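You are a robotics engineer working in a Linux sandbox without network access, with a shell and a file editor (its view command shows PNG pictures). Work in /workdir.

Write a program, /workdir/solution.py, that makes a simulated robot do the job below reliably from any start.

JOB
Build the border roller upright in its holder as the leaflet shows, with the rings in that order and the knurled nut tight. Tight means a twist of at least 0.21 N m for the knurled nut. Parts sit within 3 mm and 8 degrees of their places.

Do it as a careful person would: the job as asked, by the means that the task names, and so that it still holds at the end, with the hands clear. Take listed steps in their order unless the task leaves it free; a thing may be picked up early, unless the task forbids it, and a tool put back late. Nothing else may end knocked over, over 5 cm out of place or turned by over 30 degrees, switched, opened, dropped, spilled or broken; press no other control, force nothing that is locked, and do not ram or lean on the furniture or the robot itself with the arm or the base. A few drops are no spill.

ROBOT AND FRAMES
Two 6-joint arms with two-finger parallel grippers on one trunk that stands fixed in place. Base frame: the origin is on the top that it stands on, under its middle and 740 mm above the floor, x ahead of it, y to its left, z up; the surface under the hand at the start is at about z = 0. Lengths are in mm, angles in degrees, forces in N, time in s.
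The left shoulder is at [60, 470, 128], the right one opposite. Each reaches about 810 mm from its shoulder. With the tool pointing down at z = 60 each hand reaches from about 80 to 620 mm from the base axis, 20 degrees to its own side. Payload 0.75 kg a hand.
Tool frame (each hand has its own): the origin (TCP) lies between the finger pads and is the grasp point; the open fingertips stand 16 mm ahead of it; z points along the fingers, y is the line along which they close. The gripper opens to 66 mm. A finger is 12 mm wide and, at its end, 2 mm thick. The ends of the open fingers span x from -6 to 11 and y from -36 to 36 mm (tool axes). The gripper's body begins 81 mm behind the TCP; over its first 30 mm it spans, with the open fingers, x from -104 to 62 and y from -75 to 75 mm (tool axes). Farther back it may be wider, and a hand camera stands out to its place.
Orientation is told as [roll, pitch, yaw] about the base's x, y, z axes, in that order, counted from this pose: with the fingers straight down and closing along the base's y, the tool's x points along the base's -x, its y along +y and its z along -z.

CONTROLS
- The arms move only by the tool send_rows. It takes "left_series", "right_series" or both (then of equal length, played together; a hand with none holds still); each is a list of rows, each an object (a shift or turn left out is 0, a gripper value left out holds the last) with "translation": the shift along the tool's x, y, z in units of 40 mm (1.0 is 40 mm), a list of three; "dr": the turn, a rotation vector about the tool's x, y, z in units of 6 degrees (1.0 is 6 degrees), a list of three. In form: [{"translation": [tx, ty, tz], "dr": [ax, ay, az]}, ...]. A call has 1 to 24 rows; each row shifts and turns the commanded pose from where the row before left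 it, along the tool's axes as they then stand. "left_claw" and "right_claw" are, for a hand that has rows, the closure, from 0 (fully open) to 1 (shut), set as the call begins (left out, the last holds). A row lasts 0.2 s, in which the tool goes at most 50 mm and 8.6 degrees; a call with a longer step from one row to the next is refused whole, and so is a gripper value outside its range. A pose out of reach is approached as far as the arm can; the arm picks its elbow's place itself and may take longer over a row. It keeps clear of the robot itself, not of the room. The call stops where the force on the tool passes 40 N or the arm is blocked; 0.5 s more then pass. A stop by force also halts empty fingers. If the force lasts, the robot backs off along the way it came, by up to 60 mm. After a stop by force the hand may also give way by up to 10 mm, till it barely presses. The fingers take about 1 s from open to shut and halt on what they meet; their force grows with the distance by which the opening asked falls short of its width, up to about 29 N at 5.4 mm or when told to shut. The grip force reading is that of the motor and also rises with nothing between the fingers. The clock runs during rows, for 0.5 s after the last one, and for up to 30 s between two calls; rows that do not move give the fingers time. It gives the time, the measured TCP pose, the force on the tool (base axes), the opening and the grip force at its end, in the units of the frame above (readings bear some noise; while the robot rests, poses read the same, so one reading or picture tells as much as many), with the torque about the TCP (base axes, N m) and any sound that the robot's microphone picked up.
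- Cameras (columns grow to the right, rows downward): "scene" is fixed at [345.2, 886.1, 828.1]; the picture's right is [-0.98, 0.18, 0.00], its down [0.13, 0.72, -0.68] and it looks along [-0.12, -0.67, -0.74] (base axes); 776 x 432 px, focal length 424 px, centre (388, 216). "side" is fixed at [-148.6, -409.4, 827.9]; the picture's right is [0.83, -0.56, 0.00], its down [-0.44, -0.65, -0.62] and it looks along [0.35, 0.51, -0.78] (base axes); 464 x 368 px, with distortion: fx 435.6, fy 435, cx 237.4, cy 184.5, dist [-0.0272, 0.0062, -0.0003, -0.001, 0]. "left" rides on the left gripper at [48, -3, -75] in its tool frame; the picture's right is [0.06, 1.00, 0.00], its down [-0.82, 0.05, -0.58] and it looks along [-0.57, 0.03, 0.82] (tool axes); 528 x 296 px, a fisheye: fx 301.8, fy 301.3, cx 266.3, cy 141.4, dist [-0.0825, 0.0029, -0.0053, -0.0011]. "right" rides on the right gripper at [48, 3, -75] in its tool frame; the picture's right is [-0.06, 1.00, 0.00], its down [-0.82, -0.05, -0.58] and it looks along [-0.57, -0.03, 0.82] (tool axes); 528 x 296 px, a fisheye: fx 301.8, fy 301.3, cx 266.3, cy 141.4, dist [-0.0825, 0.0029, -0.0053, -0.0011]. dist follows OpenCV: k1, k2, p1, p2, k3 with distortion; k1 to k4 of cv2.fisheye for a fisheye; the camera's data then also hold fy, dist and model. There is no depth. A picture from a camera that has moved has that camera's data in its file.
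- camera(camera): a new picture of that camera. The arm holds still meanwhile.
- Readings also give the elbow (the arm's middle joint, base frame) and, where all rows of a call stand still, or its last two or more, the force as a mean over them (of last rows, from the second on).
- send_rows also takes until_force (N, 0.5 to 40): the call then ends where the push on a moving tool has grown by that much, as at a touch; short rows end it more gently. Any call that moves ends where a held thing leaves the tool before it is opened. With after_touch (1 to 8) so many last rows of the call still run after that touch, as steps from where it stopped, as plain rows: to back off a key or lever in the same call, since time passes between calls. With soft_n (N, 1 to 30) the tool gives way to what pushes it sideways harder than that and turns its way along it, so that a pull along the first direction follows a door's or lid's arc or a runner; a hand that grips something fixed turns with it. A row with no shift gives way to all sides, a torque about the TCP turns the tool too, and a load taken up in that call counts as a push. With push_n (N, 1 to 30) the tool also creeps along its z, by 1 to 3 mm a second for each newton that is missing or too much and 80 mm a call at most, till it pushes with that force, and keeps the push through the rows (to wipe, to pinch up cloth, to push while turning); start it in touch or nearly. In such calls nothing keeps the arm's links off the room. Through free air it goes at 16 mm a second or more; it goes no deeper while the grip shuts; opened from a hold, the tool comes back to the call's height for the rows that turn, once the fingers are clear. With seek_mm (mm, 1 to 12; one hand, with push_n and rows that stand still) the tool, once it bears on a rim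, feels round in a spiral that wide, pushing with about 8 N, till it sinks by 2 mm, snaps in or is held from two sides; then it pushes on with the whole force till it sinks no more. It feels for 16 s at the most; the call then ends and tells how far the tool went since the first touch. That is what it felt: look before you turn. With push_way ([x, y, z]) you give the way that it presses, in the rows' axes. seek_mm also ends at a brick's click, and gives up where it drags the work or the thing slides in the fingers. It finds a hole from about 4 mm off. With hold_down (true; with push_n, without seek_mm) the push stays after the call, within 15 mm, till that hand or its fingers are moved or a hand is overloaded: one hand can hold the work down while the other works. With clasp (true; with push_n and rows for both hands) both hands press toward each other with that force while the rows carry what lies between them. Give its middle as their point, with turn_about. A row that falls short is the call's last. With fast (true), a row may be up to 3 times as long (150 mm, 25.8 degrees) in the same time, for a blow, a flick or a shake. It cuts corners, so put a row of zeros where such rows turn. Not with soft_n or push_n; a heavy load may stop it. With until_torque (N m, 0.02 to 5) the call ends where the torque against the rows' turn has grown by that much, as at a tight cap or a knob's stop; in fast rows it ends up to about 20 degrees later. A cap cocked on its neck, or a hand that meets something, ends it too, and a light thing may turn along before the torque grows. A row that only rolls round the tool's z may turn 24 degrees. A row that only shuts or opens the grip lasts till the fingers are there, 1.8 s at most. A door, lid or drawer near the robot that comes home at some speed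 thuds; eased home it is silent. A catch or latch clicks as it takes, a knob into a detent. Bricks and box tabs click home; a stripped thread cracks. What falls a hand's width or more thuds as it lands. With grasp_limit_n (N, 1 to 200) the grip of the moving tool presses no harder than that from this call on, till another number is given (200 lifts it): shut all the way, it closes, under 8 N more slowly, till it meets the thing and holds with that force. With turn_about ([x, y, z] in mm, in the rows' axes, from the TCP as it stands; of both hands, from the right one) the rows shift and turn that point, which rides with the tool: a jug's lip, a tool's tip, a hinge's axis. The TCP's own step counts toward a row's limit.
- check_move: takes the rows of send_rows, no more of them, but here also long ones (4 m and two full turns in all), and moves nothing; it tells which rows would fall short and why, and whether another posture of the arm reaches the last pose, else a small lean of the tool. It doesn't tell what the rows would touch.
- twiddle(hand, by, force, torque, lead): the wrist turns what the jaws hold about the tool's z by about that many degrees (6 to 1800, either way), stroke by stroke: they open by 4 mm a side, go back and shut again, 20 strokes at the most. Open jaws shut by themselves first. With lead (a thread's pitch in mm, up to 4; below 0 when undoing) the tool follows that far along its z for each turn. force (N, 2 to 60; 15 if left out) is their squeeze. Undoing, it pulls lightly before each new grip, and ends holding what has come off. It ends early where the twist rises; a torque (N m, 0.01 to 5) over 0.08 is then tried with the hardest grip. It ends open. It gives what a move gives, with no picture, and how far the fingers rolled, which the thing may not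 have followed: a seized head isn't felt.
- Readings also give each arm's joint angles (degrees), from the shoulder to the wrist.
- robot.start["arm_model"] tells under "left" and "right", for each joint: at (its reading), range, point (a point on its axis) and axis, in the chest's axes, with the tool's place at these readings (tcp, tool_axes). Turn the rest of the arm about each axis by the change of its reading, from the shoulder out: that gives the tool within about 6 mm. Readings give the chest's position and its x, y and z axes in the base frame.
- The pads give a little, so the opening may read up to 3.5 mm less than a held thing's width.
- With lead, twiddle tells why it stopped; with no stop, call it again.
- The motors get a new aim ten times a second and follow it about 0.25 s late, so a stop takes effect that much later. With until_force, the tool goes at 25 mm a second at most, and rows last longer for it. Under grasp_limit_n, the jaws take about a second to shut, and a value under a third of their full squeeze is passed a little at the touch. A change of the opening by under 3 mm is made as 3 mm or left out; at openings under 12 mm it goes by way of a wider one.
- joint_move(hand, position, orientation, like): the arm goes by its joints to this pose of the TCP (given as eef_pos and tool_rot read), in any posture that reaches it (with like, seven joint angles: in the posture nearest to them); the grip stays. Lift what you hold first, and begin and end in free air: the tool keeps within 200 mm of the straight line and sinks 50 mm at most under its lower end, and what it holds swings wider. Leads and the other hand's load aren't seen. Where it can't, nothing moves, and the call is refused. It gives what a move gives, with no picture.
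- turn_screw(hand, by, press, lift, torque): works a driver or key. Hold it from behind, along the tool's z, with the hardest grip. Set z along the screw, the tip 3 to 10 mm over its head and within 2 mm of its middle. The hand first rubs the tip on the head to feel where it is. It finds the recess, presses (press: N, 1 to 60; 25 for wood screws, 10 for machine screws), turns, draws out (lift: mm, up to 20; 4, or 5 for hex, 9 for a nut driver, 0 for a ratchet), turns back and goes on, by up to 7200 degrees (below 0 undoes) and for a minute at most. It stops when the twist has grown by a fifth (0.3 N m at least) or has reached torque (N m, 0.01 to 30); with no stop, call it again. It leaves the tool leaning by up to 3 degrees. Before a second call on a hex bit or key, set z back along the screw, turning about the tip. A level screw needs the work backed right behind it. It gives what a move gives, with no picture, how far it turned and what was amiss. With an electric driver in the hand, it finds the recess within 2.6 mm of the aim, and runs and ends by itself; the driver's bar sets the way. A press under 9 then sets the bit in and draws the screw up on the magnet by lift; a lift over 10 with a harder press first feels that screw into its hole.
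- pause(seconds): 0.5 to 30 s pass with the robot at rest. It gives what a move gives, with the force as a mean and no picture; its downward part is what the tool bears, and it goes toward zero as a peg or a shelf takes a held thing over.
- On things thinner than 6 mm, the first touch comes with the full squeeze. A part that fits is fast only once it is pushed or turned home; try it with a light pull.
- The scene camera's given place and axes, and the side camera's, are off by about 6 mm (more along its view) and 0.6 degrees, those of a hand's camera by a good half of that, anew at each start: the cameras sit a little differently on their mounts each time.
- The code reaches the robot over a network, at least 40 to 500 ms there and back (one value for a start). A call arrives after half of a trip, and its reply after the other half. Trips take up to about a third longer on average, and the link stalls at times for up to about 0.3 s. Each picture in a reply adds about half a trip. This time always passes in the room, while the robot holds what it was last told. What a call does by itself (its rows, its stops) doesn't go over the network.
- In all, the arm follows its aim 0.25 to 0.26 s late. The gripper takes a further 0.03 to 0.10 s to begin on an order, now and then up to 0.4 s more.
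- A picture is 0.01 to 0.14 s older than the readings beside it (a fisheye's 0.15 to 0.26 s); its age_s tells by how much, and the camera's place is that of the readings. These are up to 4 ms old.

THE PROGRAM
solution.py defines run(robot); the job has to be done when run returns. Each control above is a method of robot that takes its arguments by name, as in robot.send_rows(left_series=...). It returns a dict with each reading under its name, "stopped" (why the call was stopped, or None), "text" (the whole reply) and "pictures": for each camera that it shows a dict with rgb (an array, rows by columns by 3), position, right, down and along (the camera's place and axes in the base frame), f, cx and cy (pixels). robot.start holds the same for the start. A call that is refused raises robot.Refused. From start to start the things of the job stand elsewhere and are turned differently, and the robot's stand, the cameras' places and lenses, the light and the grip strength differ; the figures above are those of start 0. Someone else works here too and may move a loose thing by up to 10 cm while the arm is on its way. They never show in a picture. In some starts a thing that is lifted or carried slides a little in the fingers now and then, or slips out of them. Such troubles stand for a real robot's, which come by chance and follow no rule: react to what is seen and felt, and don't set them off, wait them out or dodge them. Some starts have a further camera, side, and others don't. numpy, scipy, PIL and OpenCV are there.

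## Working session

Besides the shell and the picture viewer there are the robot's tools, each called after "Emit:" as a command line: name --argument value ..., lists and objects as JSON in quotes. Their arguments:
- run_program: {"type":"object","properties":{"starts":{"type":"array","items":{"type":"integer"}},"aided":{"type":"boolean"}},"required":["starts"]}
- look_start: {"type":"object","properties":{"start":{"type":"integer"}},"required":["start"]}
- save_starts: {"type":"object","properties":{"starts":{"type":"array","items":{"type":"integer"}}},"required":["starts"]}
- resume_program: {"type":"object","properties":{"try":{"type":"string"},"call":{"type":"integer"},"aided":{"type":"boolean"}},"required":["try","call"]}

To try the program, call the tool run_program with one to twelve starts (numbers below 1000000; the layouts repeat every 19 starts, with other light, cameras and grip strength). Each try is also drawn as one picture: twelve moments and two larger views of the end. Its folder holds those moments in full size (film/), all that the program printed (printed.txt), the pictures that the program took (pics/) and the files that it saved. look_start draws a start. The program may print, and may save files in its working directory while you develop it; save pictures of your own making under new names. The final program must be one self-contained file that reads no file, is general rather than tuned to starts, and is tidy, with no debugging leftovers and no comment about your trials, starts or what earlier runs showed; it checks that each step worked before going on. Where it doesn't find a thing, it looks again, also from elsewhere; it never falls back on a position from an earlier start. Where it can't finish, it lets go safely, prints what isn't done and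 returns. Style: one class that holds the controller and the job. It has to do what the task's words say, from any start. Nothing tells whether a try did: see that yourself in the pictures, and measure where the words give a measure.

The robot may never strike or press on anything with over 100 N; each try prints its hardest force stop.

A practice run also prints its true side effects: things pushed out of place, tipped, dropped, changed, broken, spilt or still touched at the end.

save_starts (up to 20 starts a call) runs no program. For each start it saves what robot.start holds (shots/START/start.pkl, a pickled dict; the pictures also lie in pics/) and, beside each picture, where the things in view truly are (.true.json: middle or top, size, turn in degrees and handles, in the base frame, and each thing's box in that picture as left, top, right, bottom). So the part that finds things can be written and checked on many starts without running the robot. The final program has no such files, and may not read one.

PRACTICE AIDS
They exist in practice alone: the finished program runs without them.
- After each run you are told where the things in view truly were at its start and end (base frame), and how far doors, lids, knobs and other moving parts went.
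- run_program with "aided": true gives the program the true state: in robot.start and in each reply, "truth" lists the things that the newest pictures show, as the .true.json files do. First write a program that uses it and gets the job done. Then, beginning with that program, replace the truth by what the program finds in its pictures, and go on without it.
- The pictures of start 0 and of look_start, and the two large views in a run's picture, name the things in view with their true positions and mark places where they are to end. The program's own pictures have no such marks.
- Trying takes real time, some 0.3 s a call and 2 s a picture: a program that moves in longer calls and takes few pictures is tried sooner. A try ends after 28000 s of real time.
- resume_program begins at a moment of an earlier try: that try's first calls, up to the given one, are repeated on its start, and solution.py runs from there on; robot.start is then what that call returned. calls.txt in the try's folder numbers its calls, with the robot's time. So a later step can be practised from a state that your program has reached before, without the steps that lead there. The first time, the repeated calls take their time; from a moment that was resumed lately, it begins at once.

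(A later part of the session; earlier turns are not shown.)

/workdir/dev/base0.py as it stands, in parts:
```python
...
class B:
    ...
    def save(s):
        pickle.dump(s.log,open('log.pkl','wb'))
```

Emit:
resume_program --try "065_start110" --call 475

```text
start 110: the program ran to its end; ended at 930 s after 1 calls; force stops 0; side effects: none; picture: runs/070_start110/film.png
truly, at the start (base frame, mm): spindle middle [343.0, -85.0, 79.0], turned 5.0 degrees; end disc middle [139.0, -38.0, 5.0], turned 13.0 degrees; dot ring middle [268.0, 329.0, 8.0], turned -163.0 degrees; spacer middle [348.0, -146.0, 5.0], turned 56.0 degrees; diamond ring middle [172.0, -235.0, 8.0], turned 65.0 degrees; spacer middle [146.0, 278.0, 5.0], turned -153.0 degrees; bar ring middle [339.0, 68.0, 8.0], turned -90.0 degrees; spacer middle [199.0, 476.0, 5.0], turned -99.0 degrees; cross ring middle [185.0, 171.0, 8.0], turned -119.0 degrees; end disc middle [325.0, -300.0, 5.0], turned -3.0 degrees; knurled nut middle [268.0, -94.0, 6.0], turned 88.0 degrees; leaflet middle [520.0, -27.0, 133.0], turned -96.0 degrees; spindle block middle [310.0, 200.0, 16.0], turned -90.0 degrees; sealed dye bottle middle [600.0, -350.0, 55.0], turned -93.0 degrees; striped fabric bolt middle [570.0, 550.0, 25.0], turned 2.0 degrees
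truly, at the end (base frame, mm): spindle middle [230.0, 50.0, 89.0], turned 0.0 degrees; end disc middle [230.0, 50.0, 45.0], turned -1.0 degrees; dot ring middle [230.0, 50.0, 58.0], turned -179.0 degrees; spacer middle [230.0, 50.0, 97.0], turned -90.0 degrees; diamond ring middle [230.0, 50.0, 84.0], turned 90.0 degrees; spacer middle [229.0, 50.0, 71.0], turned 180.0 degrees; bar ring middle [230.0, 50.0, 110.0], turned -90.0 degrees; spacer middle [230.0, 50.0, 122.0], turned -92.0 degrees; cross ring middle [230.0, 50.0, 135.0], turned -90.0 degrees; end disc middle [230.0, 50.0, 148.0], turned 0.0 degrees; knurled nut middle [288.0, 12.0, 8.0], turned 96.0 degrees; leaflet middle [520.0, -27.0, 133.0], turned -96.0 degrees; spindle block middle [310.0, 200.0, 16.0], turned -90.0 degrees; sealed dye bottle middle [600.0, -350.0, 55.0], turned -93.0 degrees; striped fabric bolt middle [570.0, 550.0, 25.0], turned 2.0 degrees
stopped: stopped in row 7 (right hand): the held thing left the tool; the commanded pose is now the measured one [] 65.9 0.0
```

Emit:
resume_program --try "065_start111" --call 430

```text
start 111: the program ran to its end; ended at 741 s after 1 calls; force stops 0; side effects: wk roller disc1 is still touched; picture: runs/071_start111/film.png
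truly, at the start (base frame, mm): spindle middle [287.0, 328.0, 79.0], turned 87.0 degrees; end disc middle [148.0, -145.0, 5.0], turned -178.0 degrees; dot ring middle [186.0, 397.0, 8.0], turned 139.0 degrees; spacer middle [506.0, -161.0, 5.0], turned -155.0 degrees; diamond ring middle [130.0, -222.0, 8.0], turned -149.0 degrees; spacer middle [230.0, 130.0, 5.0], turned 28.0 degrees; bar ring middle [253.0, -112.0, 8.0], turned -45.0 degrees; spacer middle [375.0, 434.0, 5.0], turned 81.0 degrees; cross ring middle [434.0, 333.0, 8.0], turned -114.0 degrees; end disc middle [290.0, -228.0, 5.0], turned -163.0 degrees; knurled nut middle [374.0, -385.0, 6.0], turned 131.0 degrees; spindle block middle [360.0, 200.0, 16.0], turned -90.0 degrees; leaflet middle [591.0, 99.0, 133.0], turned -91.0 degrees; sealed dye bottle middle [650.0, -350.0, 55.0], turned -93.0 degrees
truly, at the end (base frame, mm): spindle middle [280.0, 50.0, 89.0], turned 91.0 degrees; end disc middle [282.0, 53.0, 178.0], turned 89.0 degrees; dot ring middle [280.0, 50.0, 58.0], turned -179.0 degrees; spacer middle [281.0, 50.0, 123.0], turned -179.0 degrees; diamond ring middle [280.0, 50.0, 84.0], turned 1.0 degrees; spacer middle [281.0, 50.0, 97.0], turned 1.0 degrees; bar ring middle [280.0, 50.0, 110.0], turned 1.0 degrees; spacer middle [280.0, 50.0, 71.0], turned 3.0 degrees; cross ring middle [280.0, 50.0, 136.0], turned -179.0 degrees; end disc middle [280.0, 50.0, 45.0], turned 1.0 degrees; knurled nut middle [374.0, -385.0, 6.0], turned 131.0 degrees; spindle block middle [360.0, 200.0, 16.0], turned -90.0 degrees; leaflet middle [591.0, 99.0, 133.0], turned -91.0 degrees
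stopped: None [] 66.0 49.5
```

Emit:
resume_program --try "065_start112" --call 459

```text
start 112: the program ran to its end; ended at 772 s after 1 calls; force stops 0; side effects: wk roller disc1 is still touched; picture: runs/072_start112/film.png
truly, at the start (base frame, mm): spindle middle [477.0, 326.0, 79.0], turned 12.0 degrees; end disc middle [422.0, -251.0, 5.0], turned 108.0 degrees; dot ring middle [225.0, 39.0, 8.0], turned -19.0 degrees; spacer middle [349.0, -89.0, 5.0], turned 140.0 degrees; diamond ring middle [425.0, -344.0, 8.0], turned 135.0 degrees; spacer middle [197.0, 309.0, 5.0], turned 144.0 degrees; bar ring middle [366.0, -168.0, 8.0], turned 62.0 degrees; spacer middle [360.0, 249.0, 5.0], turned -175.0 degrees; cross ring middle [407.0, 21.0, 8.0], turned 54.0 degrees; end disc middle [272.0, -216.0, 5.0], turned 128.0 degrees; knurled nut middle [526.0, -286.0, 6.0], turned 107.0 degrees; spindle block middle [410.0, 150.0, 16.0], turned -90.0 degrees; leaflet middle [634.0, -21.0, 133.0], turned -92.0 degrees; sealed dye bottle middle [700.0, -400.0, 55.0], turned -93.0 degrees
truly, at the end (base frame, mm): spindle middle [330.0, 0.0, 89.0], turned 1.0 degrees; end disc middle [331.0, 3.0, 174.0], turned -91.0 degrees; dot ring middle [330.0, 0.0, 58.0], turned 1.0 degrees; spacer middle [330.0, 0.0, 123.0], turned -177.0 degrees; diamond ring middle [330.0, 0.0, 84.0], turned -179.0 degrees; spacer middle [330.0, 0.0, 97.0], turned 0.0 degrees; bar ring middle [330.0, 0.0, 110.0], turned -179.0 degrees; spacer middle [330.0, 0.0, 71.0], turned -179.0 degrees; cross ring middle [330.0, 0.0, 136.0], turned 93.0 degrees; end disc middle [330.0, 0.0, 45.0], turned -179.0 degrees; knurled nut middle [526.0, -286.0, 6.0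], turned 107.0 degrees; spindle block middle [392.0, 139.0, 16.0], turned -98.0 degrees; leaflet middle [634.0, -21.0, 133.0], turned -92.0 degrees
stopped: None [] 65.9 49.0
```

Emit:
resume_program --try "065_start116" --call 118

```text
start 116: the program ran to its end; ended at 270 s after 1 calls; force stops 0; side effects: none; picture: runs/073_start116/film.png
truly, at the start (base frame, mm): spindle middle [169.0, 97.0, 79.0], turned -64.0 degrees; end disc middle [391.0, -291.0, 5.0], turned -13.0 degrees; dot ring middle [332.0, 457.0, 8.0], turned -93.0 degrees; spacer middle [153.0, -202.0, 5.0], turned -167.0 degrees; diamond ring middle [258.0, 1.0, 8.0], turned -9.0 degrees; spacer middle [399.0, 377.0, 5.0], turned 102.0 degrees; bar ring middle [424.0, -200.0, 8.0], turned -4.0 degrees; spacer middle [255.0, 376.0, 5.0], turned 118.0 degrees; cross ring middle [138.0, 360.0, 8.0], turned -19.0 degrees; end disc middle [257.0, -140.0, 5.0], turned 74.0 degrees; knurled nut middle [371.0, 49.0, 6.0], turned 110.0 degrees; spindle block middle [360.0, 250.0, 16.0], turned -90.0 degrees; leaflet middle [547.0, 112.0, 133.0], turned -79.0 degrees; striped fabric bolt middle [620.0, 600.0, 25.0], turned 2.0 degrees
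truly, at the end (base frame, mm): spindle middle [169.0, 97.0, 79.0], turned -64.0 degrees; end disc middle [391.0, -291.0, 5.0], turned -13.0 degrees; dot ring middle [332.0, 457.0, 8.0], turned -93.0 degrees; spacer middle [153.0, -202.0, 5.0], turned -167.0 degrees; diamond ring middle [258.0, 1.0, 8.0], turned -9.0 degrees; spacer middle [399.0, 377.0, 5.0], turned 102.0 degrees; bar ring middle [424.0, -200.0, 8.0], turned -4.0 degrees; spacer middle [255.0, 376.0, 5.0], turned 118.0 degrees; cross ring middle [138.0, 360.0, 8.0], turned -19.0 degrees; end disc middle [257.0, -140.0, 5.0], turned 74.0 degrees; knurled nut middle [371.0, 49.0, 6.0], turned 110.0 degrees; spindle block middle [360.0, 250.0, 16.0], turned -90.0 degrees; leaflet middle [547.0, 112.0, 133.0], turned -79.0 degrees
stopped: None [] 65.9 65.9
```

```bash
cd /workdir; cp final_v3.py solution.py; cmp solution.py runs/065_start108/solution.py && echo restored
```

```text
restored
```

```bash
cd /workdir; cmp solution.py final_v3.py && echo final in place; ls runs/065_start112/film runs/065_start112/pics | tr '\n' ' ' | cut -c1-1500; echo; cat src/p4*.py
```

```text
final in place
runs/065_start112/film: 00_0s.png 01_41s.png 02_77s.png 03_127s.png 04_191s.png 05_282s.png 06_442s.png 07_612s.png 08_796s.png 09_935s.png 10_1092s.png 11_1255s.png  runs/065_start112/pics: 000_left.json 000_left.png 000_right.json 000_right.png 000_scene.json 000_scene.png 000_side.json 000_side.png 008_left.json 008_left.png 012_left.json 012_left.png 016_left.json 016_left.png 019_left.json 019_left.png 023_left.json 023_left.png 027_left.json 027_left.png 030_left.json 030_left.png 034_left.json 034_left.png 038_left.json 038_left.png 044_right.json 044_right.png 048_right.json 048_right.png 052_right.json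 052_right.png 055_right.json 055_right.png 059_right.json 059_right.png 063_right.json 063_right.png 066_right.json 066_right.png 070_right.json 070_right.png 074_right.json 074_right.png 079_right.json 079_right.png 083_right.json 083_right.png 086_right.json 086_right.png 091_right.json 091_right.png 095_right.json 095_right.png 098_right.json 098_right.png 105_left.json 105_left.png 108_left.json 108_left.png 112_left.json 112_left.png 117_left.json 117_left.png 120_left.json 120_left.png 123_left.json 123_left.png 128_left.json 128_left.png 131_left.json 131_left.png 138_left.json 138_left.png 141_left.json 141_left.png 147_right.json 147_right.png 150_right.json 150_right.png 155_right.json 155_right.png 158_right.json 158_right.png 163_left.json 163_left.png 172_left.json 172_left.png 175_left.json 175_left.png 183_left.json 183_left.png 192_left.json 192_left.pn


    # ---------------------------------------------------------------- looking

    def photograph(self, arm):
        """A picture from a hand at rest, with the posture that it was taken in."""
        self.send(arm, [{}])
        picture = self.robot.camera(camera=arm.name)["pictures"][arm.name]
        return SimpleNamespace(arm=arm, read=arm.read, opening=arm.opening, rgb=picture["rgb"])

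    def learn_sight(self, arm, views):
        """Learns which pixels the open fingers hide, the table's colour and the camera's grain."""
        pictures = np.array([cv2.blur(view.rgb, (3, 3)) for view in views], np.float32)
        brightest = np.sort(pictures.max(-1), axis=0)[-2]
        hidden = cv2.morphologyEx((brightest < 0.55 * np.percentile(brightest, 80)).astype(np.uint8),
                                  cv2.MORPH_OPEN, np.ones((3, 3)))
        clear = (cv2.dilate(hidden, np.ones((9, 9))) == 0).astype(np.float32)
        clear[:2] = clear[-2:] = clear[:, :2] = clear[:, -2:] = 0
        grid = plane(np.array([[80, -420], [420, 420]]), 0, 8)
        colours = []
        for view, picture in zip(views, pictures):
            pixels = project(view, grid)
            colours.append(sample(picture, pixels)[sample(clear, pixels) > 0.99])
        arm.sight = SimpleNamespace(clear=clear, table=np.median(np.vstack(colours), axis=0))

    def develop(self, view):
        """Adds the colours as shares of the table's, the mask of the free pixels and the least telling contrast."""
        arm = view.arm
        image = cv2.GaussianBlur(view.rgb.astype(np.float32), (0, 0), 0.7) / arm.sight.table.astype(np.float32)
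        view.clear = arm.sight.clear
        if view.opening < FULL_OPENING - 3:
            rays = pixel_rays(arm.lens, np.indices(image.shape[1::-1]).T.astype(float))
            rays = rays @ (arm.mount @ from_vector(arm.fit[12:])).T
            lens = LENS_PLACE * [1, arm.side, 1] + arm.mount @ arm.fit[9:12]
            view.clear = view.clear.copy()
            for ball, side in product(FINGER_BALLS + [0, view.opening / 2, 0, 0], (-1, 1)):
                offset = ball[:3] * [1, side, 1] - lens
                view.clear[rays @ offset > np.sqrt(offset @ offset - ball[3] ** 2)] = 0
        bare = like_table(image) & (view.clear > 0)
        if bare.mean() > 0.05:
            image /= np.median(image[bare], axis=0)
        ripple = norm(image[:, 2:] - image[:, :-2])[view.clear[:, 1:-1] > 0]
        view.image, view.grain = image, max(0.03, 2.5 * np.percentile(ripple, 35))
        return view

    def look(self, arm):
        return self.develop(self.photograph(arm))

    def viewpoints(self, arm, target, distances, pitches, rolls=(0,), floor=20.0):
        """Clear postures in which the hand camera has the target between the open fingers, the nearest first."""
        yaw, pitch, roll, distance = np.array(list(product(range(0, 360, 15), pitches, rolls, distances)), float).T
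        axes = turn(2, yaw) @ turn(1, pitch) @ turn(0, roll) @ DOWN
        gaze = arm.mount @ pixel_rays(arm.lens, np.array([arm.lens["cx"], 115]))
        options = self.solve(arm, target - apply(axes, LENS_PLACE * [1, arm.side, 1] + distance[:, None] * gaze), axes)
        options = options[(self.clearance(arm, options, FULL_OPENING, floor=floor, parked=True) > 30)
                          & (cramp(options - arm.fit[:6]) < 0.45)]
        return options[np.argsort(norm((options - self.joints(arm)) * JOINT_WEIGHTS))]

    def tour(self, arm, postures):
        """Pictures from those of the postures that the arm gets to."""
        self.park(self.other(arm))
        return [self.photograph(arm) for joints in postures if self.travel(arm, joints)]

    def look_round(self, arm, options, count):
        """Pictures from the first of the postures and from those that differ most from it and from each other."""
        chosen = list(options[:1])
        while len(chosen) < min(count, len(options)):
            chosen.append(options[np.argmax(norm((options[:, None] - chosen) * JOINT_WEIGHTS).min(1))])
        return [self.develop(view) for view in self.tour(arm, sorted(chosen, key=lambda joints: joints[5]))]

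    def find_holder(self, views):
        """Sets the holder where most pictures show it; tells whether any did."""
        spots = [spot for spot in (spot_holder(view, WORK_AREA, range(-90, 90, 12)) for view in views) if spot[0] > 0.3]
        if not spots:
            return False
        scores, places, yaws = (np.array(column) for column in zip(*spots))
        near = norm(places[:, None] - places) < 60
        weights = scores * near[np.argmax(near @ scores ** 2)]
        yaw = np.angle(weights @ np.exp(2j * np.radians(yaws)), deg=True) / 2
        self.holder = new_holder(weights @ places / weights.sum(), turn(2, yaw))
        return True

    def calibrate(self, views):
        """Fits both arms' errors and the holder's pose to all pictures of the holder; tells whether that worked."""
        holder = self.holder
        corners = np.array(list(product((-40, 40), (-50, 50), (6,))), float)
        marks = []
        for view in views:
            yaws = heading(holder.axes[:, 0]) + np.arange(-12, 13, 3)
            score, place, yaw = spot_holder(view, around(holder.place, 150), yaws)
            if score > 0.3:
                pixels = project(view, corners @ turn(2, yaw).T + place)
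                marks.append(SimpleNamespace(view=view, thing=holder, points=np.repeat(corners, 2, 0),
                                             pixels=np.repeat(pixels, 2, 0), across=np.tile(np.eye(2), (4, 1))))
        views = [mark.view for mark in marks]
        adjust(marks, [holder], CALIBRATING, 3.0, self.arms)
        for reach in (6, 4, 2.5, 2):
            adjust([find_edges(view, holder, reach) for view in views], [holder], CALIBRATING, reach / 4, self.arms)
        return all(sum(support(holder, [view]) > 0.6 for view in views if view.arm is arm) >= 5 for arm in self.arms)

    def refine(self, views):
        """Improves the calibration with close pictures of the holder, and gives those pictures."""
        holder = self.holder
        views = [view for view in views if norm(eye(view)[0] - holder.place) < 450]
        close = [view for arm in self.arms for view in self.look_round(
            arm, self.viewpoints(arm, holder.place + 15 * UP, (140, 170, 200), (-15, 0, 15, 30, 45), (-20, 0, 20)), 4)]
        for reach in (6, 4):
            marks = [find_edges(view, holder, reach) for view in views + close]
            adjust(marks, [holder], CALIBRATING, reach / 4, self.arms)
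        return close

    def level(self, views):
        """Fits the calibration to the holder and the loose parts together, which levels it all over the table."""
        parts = [thing for thing in self.loose if thing.name != "spindle"]
        pairs = [(view, self.holder) for view in views]
        pairs += [(view, part) for part in parts for view in in_sight(part.place, views, 5)]
        for reach in (4, 2.5):
            marks = [find_edges(view, thing, reach) for view, thing in pairs if norm(eye(view)[0] - thing.place) < 430]
            adjust([mark for mark in marks if len(mark.points) > 0.45 * mark.total], [self.holder] + parts, CALIBRATING,
                   reach / 4, self.arms)

    def survey(self):
        """Calibrates the arms on the holder and maps the table."""
        unknown = SimpleNamespace(solids=[slab(np.zeros(3), np.eye(3), np.array([900, 900, UNKNOWN_TOP]))])
        self.fixtures = [unknown]
        for arm in self.arms:
            self.synchronise(arm)
        views = []
        for arm in self.arms:
            taken = self.tour(arm, SURVEY)
            self.learn_sight(arm, taken)
            views += [self.develop(view) for view in taken]
        for swing in (8, -8):
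            if not self.find_holder(views):
                postures = SURVEY + [swing, 0, 0, 0, 0, 0]
                views += [self.develop(view) for arm in self.arms for view in self.tour(arm, postures)]
        if not self.holder:
            raise RuntimeError("the holder was not found")
        unknown.solids.append(slab(self.holder.place + [380, 0, 0], np.eye(3), np.array([150, 900, 275])))
        for count in (6, 9):
            for arm in self.arms[::-1]:
                views += self.look_round(arm, self.viewpoints(
                    arm, self.holder.place, (270, 310, 360), (-10, 5, 20, 35, 50, 65), (-25, 0, 25)), count)
            if self.calibrate(views):
                break
        else:
            raise RuntimeError("the arms could not be calibrated on the holder")
        self.loose = spot_parts(views, WORK_AREA)
        leaflet = spot_leaflet(views) or SimpleNamespace(solids=unknown.solids[1:])
        sure = [part for part in self.loose if part.score > 1.4]
        self.fixtures = [self.holder, leaflet, spot_clutter(views, sure + [self.holder, leaflet])]
        self.loose = [part for part in self.loose if self.stands_free(part)]
        self.loose += spot_spindle(views, WORK_AREA, self.loose + self.fixtures)
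        if self.find("spindle", []):
            self.level(views + self.refine(views))

    def stands_free(self, part):
        """Whether a part that was seen rests on something and is clear of all else, but for a spindle across it."""
        inside, beneath = part.place + np.outer([5, -6], part.axes[:, 2])
        lowest = part.place[2] - part.width / 2 * norm(part.axes[:2, 2])
        return (all(solid(inside) > 0 for solid in self.obstacles([part] + self.known("spindle")))
                and (abs(lowest) < 6 or distance_to(self.fixtures, beneath) < 0))

    def known(self, name):
        return [thing for thing in self.loose if thing.name == name]

    def search(self, place):
        """Looks at the table round a place from above all that may stand there, and brings the map up to date."""
        arm = self.arms[int(place[1] < 0)]
        options = self.viewpoints(arm, place * [1, 1, 0], (290, 340), (0, 15, 30, 45), floor=UNKNOWN_TOP - 15)
        views = self.look_round(arm, options, 4)
        if not views:
            return
        area = around(place, 190)
        self.loose = [thing for thing in self.loose if np.abs(thing.place - place)[:2].max() > 160
                      or len(in_sight(thing.place, views)) < 2 or support(thing, in_sight(thing.place, views)) > SEEN]
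        for floor in (0, PLATE_TOP, BLOCK_TOP):
            parts = [fit_leaning(part, views) for part in spot_parts(views, area, floor) if self.stands_free(part)]
            self.loose += [part for part in parts if self.stands_free(part)]
        for part in spot_on_edge(views, area, self.loose + self.fixtures + self.stack):
            turned_over = new_part(part.name, part.place + part.height * part.axes[:, 2], part.axes @ turn(0, 180))
            self.loose.append(min(part, turned_over, key=lambda either: self.plan([either], []).cost))
        if not self.spindle:
            self.loose += spot_spindle(views, area, self.loose + self.fixtures)

    def find(self, name, shunned):
        """The loose things of a name, searched for from where one was seen last outward if need be.

        One at a place that `shunned` lists three times counts only when the whole table shows no other.
        """
        for place in sorted(SEARCH_PLACES, key=lambda place: norm(place - self.last_seen.get(name, self.holder.place))):
            things = [thing for thing in self.known(name) if sum(norm(thing.place - spot) < 10 for spot in shunned) < 3]
            if things:
                return things
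            self.search(place)
        shunned.clear()
        return self.known(name)
```

View /workdir/runs/065_start112/film.png

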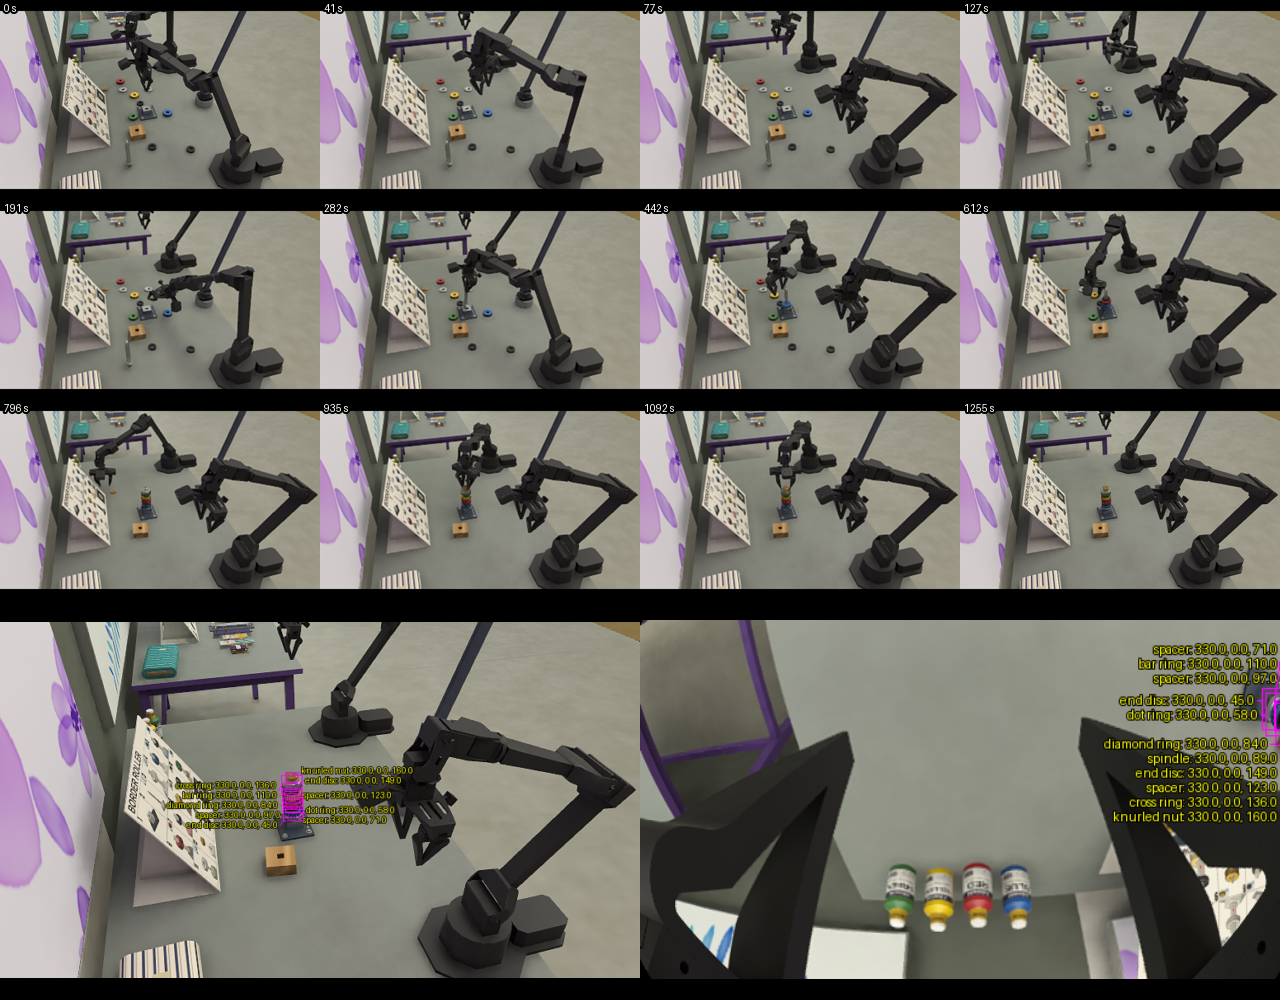

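```bash
cd /workdir/runs/065_start112; sed -n '118,185p' calls.txt | awk '{printf "%s:%s%s ",$1,$2,($4=="send_rows"?"":"("substr($4,1,1)")")}'; python3 - <<'E'
from PIL import Image,ImageDraw
import glob
fs=[f for f in sorted(glob.glob('pics/*.png')) if 120<=int(f[5:8])<=183]
W,H=440,247;M=Image.new('RGB',(W*3,H*((len(fs)+2)//3)))
for i,f in enumerate(fs):
    im=Image.open(f).convert('RGB').resize((W,H));ImageDraw.Draw(im).text((4,4),f[5:-4],fill=(255,255,0));M.paste(im,(i%3*W,i//3*H))
M.save('/workdir/pics/m112.png')
E
```

```text
118:217.4 119:219.5 120:220.3 121:220.3(c) 122:223.3 123:224.1 124:224.1(c) 125:229.6 126:230.3 127:231.1 128:231.1(c) 129:236.5 130:237.3 131:237.3(c) 132:251.5 133:254.2 134:255.0 135:255.1(c) 136:256.3 137:258.8 138:260.8 139:262.0 140:263.1 141:265.1 142:265.8 143:265.9(c) 144:270.7 145:271.4 146:271.5(c) 147:273.6 148:276.2 149:281.6 150:283.1 151:284.5 152:285.2 153:285.3(c) 154:286.7 155:287.6 156:290.1 157:295.5 158:297.1 159:298.4 160:299.2 161:299.2(c) 162:300.9 163:301.7 164:302.4 165:303.2 166:305.7 167:311.1 168:312.7 169:314.0 170:314.8 171:314.8(c) 172:316.3 173:317.1 174:319.6 175:320.4 176:322.2 177:322.9 178:323.7 179:324.4 180:325.8 181:328.6 182:329.3 183:334.8 184:336.9 185:337.7 
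```

View /workdir/pics/m112.png

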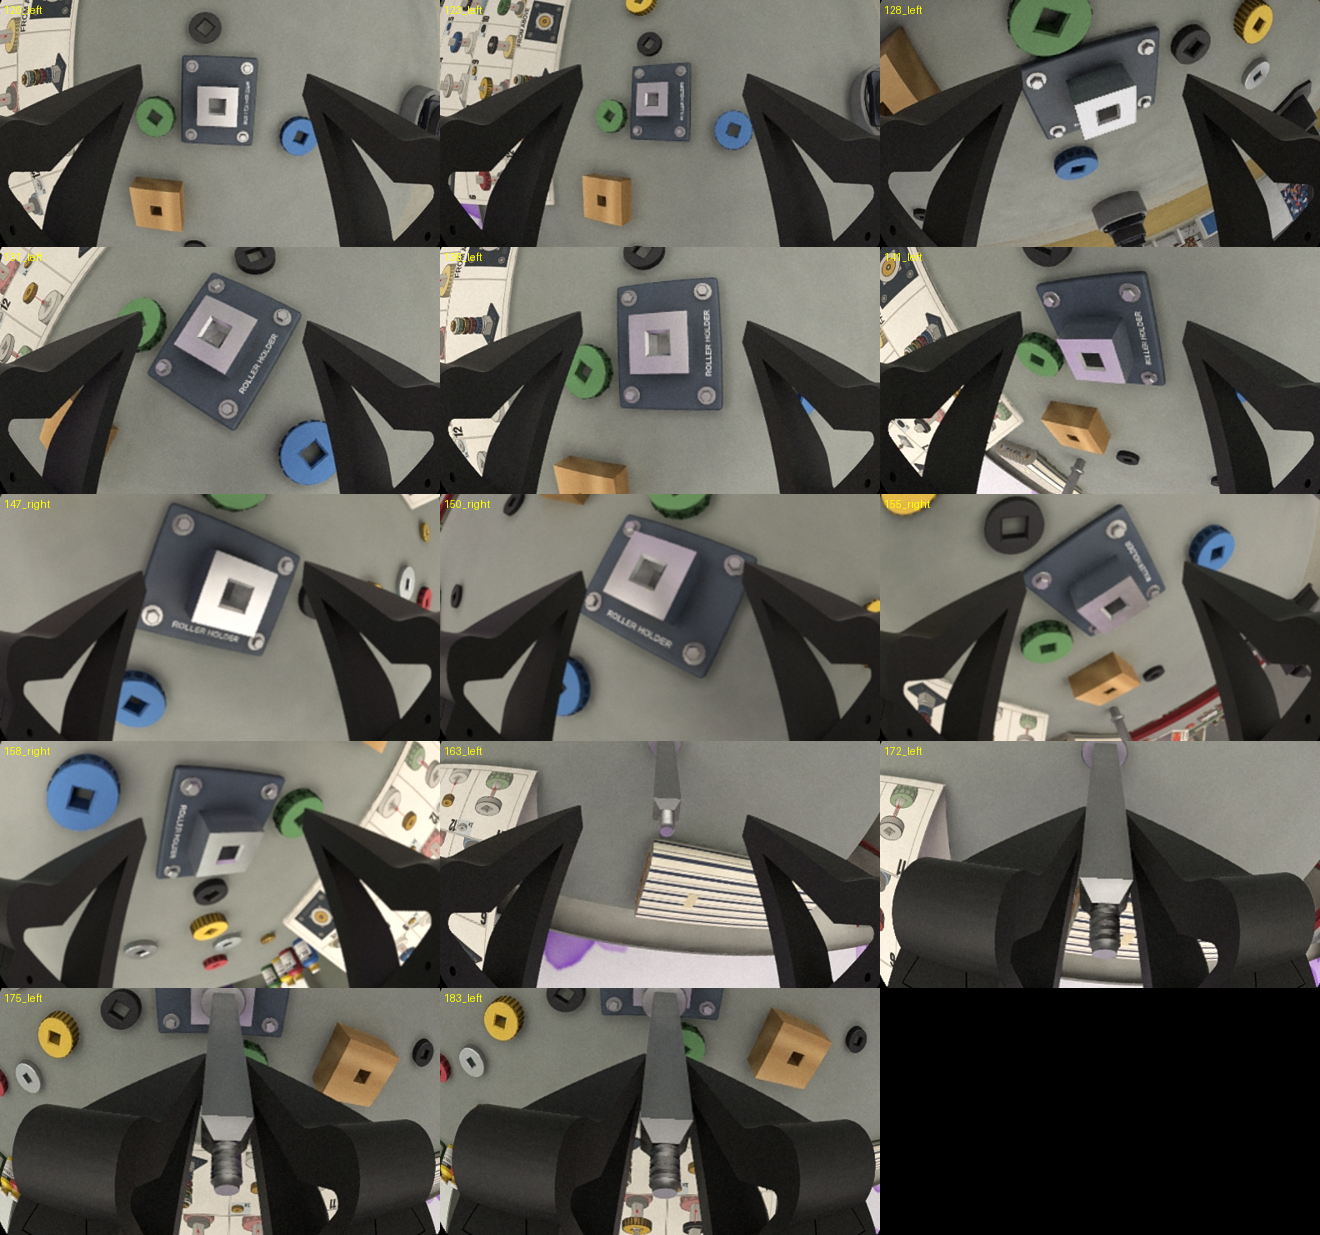

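```bash
cd /workdir; awk '/^def spot_clutter/{f=1} f' src/p2_shapes.py; grep -n "BLOCK_TOP" src/*.py | cut -c1-170; sed -n 1,14p src/p1_cam.py; awk '/^def (like_table|plane|sample|eye|camera_pose|project|around)\(/{f=1} f&&/^$/{f=0} f' src/p1_cam.py src/p2_shapes.py; cat runs/065_start112/pics/120_left.json; echo; grep -ln "pics/" dev/*.py | tr '\n' ' '
```

```text
def spot_clutter(views, known):
    """The wooden block, and whatever else that is large and pale or coloured, taken as tall as a bottle."""
    step = 3.0
    grid = plane(WORK_AREA, BLOCK_TOP, step)
    field, colours, _ = edge_field(views, grid)
    wooden = colours[..., 0] > 1.3 * colours[..., 2]
    share = correlate(wooden, np.full((17, 17), 1 / 289))
    score, place, axes = best_match(field, grid, rectangle(BLOCK, BLOCK, 0, 30), range(0, 90, 5), lambda _: share)
    solids = [slab(place, axes, np.array([BLOCK + 1, BLOCK + 1, BLOCK_TOP - 2]))] if score > 0.25 else []
    apart = np.min([solid(grid * [1, 1, 0]) for solid in solids + [s for thing in known for s in thing.solids]], axis=0)
    level = colours.mean(-1)
    coloured = (np.ptp(colours, axis=-1) > 0.2 * level) & (colours.max(-1) > 0.5)
    strange = (coloured | (level > 1.27)) & (apart > 25)
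    for operation, size in ((cv2.MORPH_OPEN, 2), (cv2.MORPH_CLOSE, 13), (cv2.MORPH_OPEN, 9)):
        strange = cv2.morphologyEx(strange.astype(np.uint8), operation, np.ones((size, size)))
    _, labels, boxes, _ = cv2.connectedComponentsWithStats(strange)
    large = (labels > 0) & (boxes[:, 2:4].max(1) * step > 78)[labels]
    large[:-14] |= (large & coloured)[14:]  # a bottle's coloured shoulder shows behind its foot
    gap = cv2.distanceTransform((~large).astype(np.uint8), cv2.DIST_L2, 5) * step - 12

    def distance(points):
        cells = np.clip(np.round((points[..., :2] - WORK_AREA[0]) / step).astype(int), 0, np.array(gap.shape) - 1)
        return np.hypot(np.clip(gap[cells[..., 0], cells[..., 1]], 0, 999), np.maximum(points[..., 2] - BOTTLE_TOP, 0))

    return SimpleNamespace(solids=solids + [distance])
src/p2_shapes.py:9:BLOCK, BLOCK_TOP, BOTTLE_TOP = 35.0, 32.0, 120.0
src/p2_shapes.py:349:    grid = plane(WORK_AREA, BLOCK_TOP, step)
src/p2_shapes.py:354:    solids = [slab(place, axes, np.array([BLOCK + 1, BLOCK + 1, BLOCK_TOP - 2]))] if score > 0.25 else []
src/p4_see.py:176:        for floor in (0, PLATE_TOP, BLOCK_TOP):


# ------------------------------------------------------------------ pictures

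LENS_PLACE = np.array([48.0, 3.0, -74.5])  # on the right hand; the left one is its mirror image
# Expected errors of six joint readings, the shoulder's place, and the camera's place and turn on its mount.
FIT_SPREAD = np.array([1.5, 1.5, 1.5, 2.5, 2.5, 2.5, 4, 4, 4, 3, 3, 5, 0.4, 0.4, 0.4])
WORK_AREA = np.array([[-80.0, -620.0], [700.0, 720.0]])
SEARCH_PLACES = np.array([[x, y, 0.0] for x in (190, 430) for y in (-560, -330, -110, 110, 330, 560)])
UNKNOWN_TOP = 170.0  # the height of the tallest thing that may stand where nothing has been seen yet


def bend_angle(lens, angle):
    square = angle * angle
def camera_pose(arm, read, fit):
    """The true place and axes of a hand camera; `fit` holds the errors that FIT_SPREAD lists."""
    tcp, axes, _ = forward(arm.side, read + fit[:6])
    place = LENS_PLACE * [1, arm.side, 1] + arm.mount @ fit[9:12]
    return arm.shoulder + fit[6:9] + tcp + axes @ place, axes @ arm.mount @ from_vector(fit[12:])
def eye(view):
    return camera_pose(view.arm, view.read, view.arm.fit)
def project(view, points):
    place, axes = eye(view)
    return to_pixels(view.arm.lens, (points - place) @ axes)
def sample(image, pixels):
    """The image at an array of pixels with two or more axes; zero outside it."""
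    grid = pixels.reshape(-1, pixels.shape[-2], 2).astype(np.float32)
    out = cv2.remap(image, grid, None, cv2.INTER_LINEAR)
    return out.reshape(pixels.shape[:-1] + image.shape[2:])
def plane(area, height, step):
    """A grid of points on a level plane; its first axis runs along x and its second along y."""
    x, y = np.meshgrid(*(np.arange(low, high, step) for low, high in area.T), indexing="ij")
    return np.stack([x, y, np.full_like(x, height)], -1)
def around(place, reach):
    return place[:2] + np.array([[-reach], [reach]])
def like_table(colours):
    """Which colours, given as shares of the table's, could be the bare table's."""
    level = colours.mean(-1)
    return (level > 0.7) & (level < 1.25) & (np.ptp(colours, axis=-1) < 0.13 * level)
{"position": [325.5, -56.3, 305.1], "right": [-0.9984, -0.0512, 0.0221], "down": [-0.0439, 0.9655, 0.2569], "along": [-0.0344, 0.2555, -0.9662], "f": 301.8, "cx": 266.3, "cy": 141.4, "fy": 301.3, "dist": [-0.0825, 0.0029, -0.0053, -0.0011], "model": "fisheye", "age_s": 0.219}
dev/camu.py dev/world.py 
```

```bash
cd /workdir; cmp solution.py final_v3.py && echo same; wc -l solution.py; ls src dev | head -100; ls -d */ | head -30
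```

```text
same
1789 solution.py
dev:
ba.py
ba_run.py
ba_run2.py
base0.py
build.py
bun.py
camu.py
core.py
cover.py
dat.py
e.py
e1.py
e10.py
e2.py
e3.py
e4.py
e8.py
e9.py
ed1.py
ed2.py
ed3.py
fr.py
grip.py
k3.py
k4.py
kfit.py
kfit2.py
kin.py
l2.py
l3.py
l4.py
l5.py
lag.py
log.py
mh.py
mont.py
nt.sh
nutlib.py
off.py
old.py
q1.py
q2.py
q3.py
q4.py
q5.py
r1.py
r2.py
r3.py
r4.py
rect.py
sub.py
t1.py
t10.py
t11.py
t12.py
t13.py
t14.py
t15.py
t16.py
t17.py
t18.py
t19.py
t2.py
t20.py
t20a.py
t21.py
t22.py
t23.py
t3.py
t4.py
t5.py
t6.py
t7.py
t8.py
t9.py
world.py
x1.py
x10.py
x11.py
x2.py
x3.py
x4.py
x5.py
x6.py
x7.py
x8.py
x9.py
y1.py
y10.py
y11.py
y2.py
y2lib.py
y3.py
y4.py
y5.py
y6.py
y7.py
y8.py
y9.py
dev/
pics/
runs/
shots/
src/
src_old/
src_v10/
src_v11/
src_v12/
src_v13/
src_v4/
src_v5/
src_v6/
src_v7/
src_v8/
src_v9/
start0/
```

```bash
cd /workdir; grep -n "    def " solution.py
```

```text
164:    def distance(points):
172:    def distance(points):
180:    def distance(points):
332:    def misses(values):
407:    def beside_boss(points):
425:    def distance(points):
478:    def outline(viewer):
499:    def beside_bar(points):
525:    def distance(points):
677:    def believable(spindle):
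706:    def paper_behind(axes):
741:    def distance(points):
751:    def __init__(self, robot):
764:    def describe_arm(self, name, side):
778:    def take_readings(self, reply):
786:    def send(self, arm, rows, claw=None, **options):
792:    def joints(arm):
796:    def pose(self, arm, joints=None):
802:    def solve(arm, tcp, axes):
806:    def lag(arm, read):
809:    def synchronise(self, arm):
821:    def follow(self, arm, path, free=True, **options):
842:    def command(self, arm, tcps, axes, **options):
854:    def line(self, arm, tcp, axes, step=12.0, **options):
862:    def settle(self, arm, tcp, axes, sideways, upward=3.5):
875:    def shift(self, arm, steps, twists=0.0, about=np.zeros(3), **options):
881:    def roll(self, arm, angle):
886:    def upward_force(self, arm):
889:    def lower(self, arm, tcp, axes, press=8.0, step=5.0):
899:    def creep(self, arm, tcp, free):
922:    def set_opening(self, arm, width, **options):
927:    def balls(self, arm, joints, opening=None):
940:    def other(self, arm):
943:    def obstacles(self, spare=()):
951:    def clearance(self, arm, joints, opening=None, spare=(), floor=0.0, parked=False):
966:    def raised(self, arm, joints, height):
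973:    def strides(self, arm, start, goal, step):
979:    def route(self, arm, goal):
1004:    def travel(self, arm, goal, step=40.0):
1019:    def park(self, arm):
1025:    def photograph(self, arm):
1031:    def learn_sight(self, arm, views):
1046:    def develop(self, view):
1066:    def look(self, arm):
1069:    def viewpoints(self, arm, target, distances, pitches, rolls=(0,), floor=20.0):
1079:    def tour(self, arm, postures):
1084:    def look_round(self, arm, options, count):
1091:    def find_holder(self, views):
1103:    def calibrate(self, views):
1121:    def refine(self, views):
1132:    def level(self, views):
1142:    def survey(self):
1177:    def stands_free(self, part):
1184:    def known(self, name):
1187:    def search(self, place):
1206:    def find(self, name, shunned):
1222:    def grips(thing):
1238:    def tool_pose(place, axes, grip):
1242:    def cost(self, arm, tcps, axes, opening, spare):
1249:    def standoff(thing):
1254:    def jaw_width(thing):
1257:    def table_cost(self, arm, thing, grip, place, axes):
1264:    def stack_top(self):
1267:    def rim(self):
1272:    def alike(thing, axes):
1276:    def nut_lean(self, arm):
1282:    def goals(self, arm, thing):
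1287:    def roller_cost(self, arm, thing, grip, axes):
1301:    def onward_costs(self, arm, thing):
1307:    def free_poses(self, thing, axes):
1321:    def relay_costs(self, arm, thing, costs, places, turns):
1333:    def plan(self, things, failures):
1363:    def note_grip(self, arm, thing):
1368:    def carried(self, arm):
1375:    def holds(arm):
1378:    def on_spindle(self, thing):
1381:    def let_go(self, arm, width=FULL_OPENING):
1391:    def withdraw(self, arm, distance):
1397:    def confirm(self, thing, view):
1409:    def pick(self, arm, thing, grip):
1440:    def measure_held(self, arm):
1462:    def locate_stud(self, view):
1470:    def set_down(self, arm, place, axes):
1490:    def empty_hand(self, arm):
1505:    def best_goal(self, arm):
1512:    def over_rim(self, arm, goal, height=None):
1518:    def hover(self, arm):
1533:    def ease_in(self, arm, goal, depth):
1542:    def engage(self, arm, depths):
1551:    def start_nut(self, arm):
1565:    def side_views(self, arm, target, count):
1573:    def seat_spindle(self, arm):
1593:    def lowest_reach(self, arm, goal):
1600:    def thread(self, arm):
1612:    def height_over_stack(self, arm, part):
1630:    def check_stack(self, arm, part, threaded):
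1645:    def twist(self, arm, readings=1):
1651:    def regrip(self, arm, wrist, press=0.0):
1667:    def stroke(self, arm, idle, goal):
1687:    def run_down(self, arm, idle):
1697:    def drive_home(self, arm, idle):
1712:    def prove(self, arm, idle):
1720:    def screw_on(self, arm):
1746:    def add(self, name):
1771:    def build(self):
```

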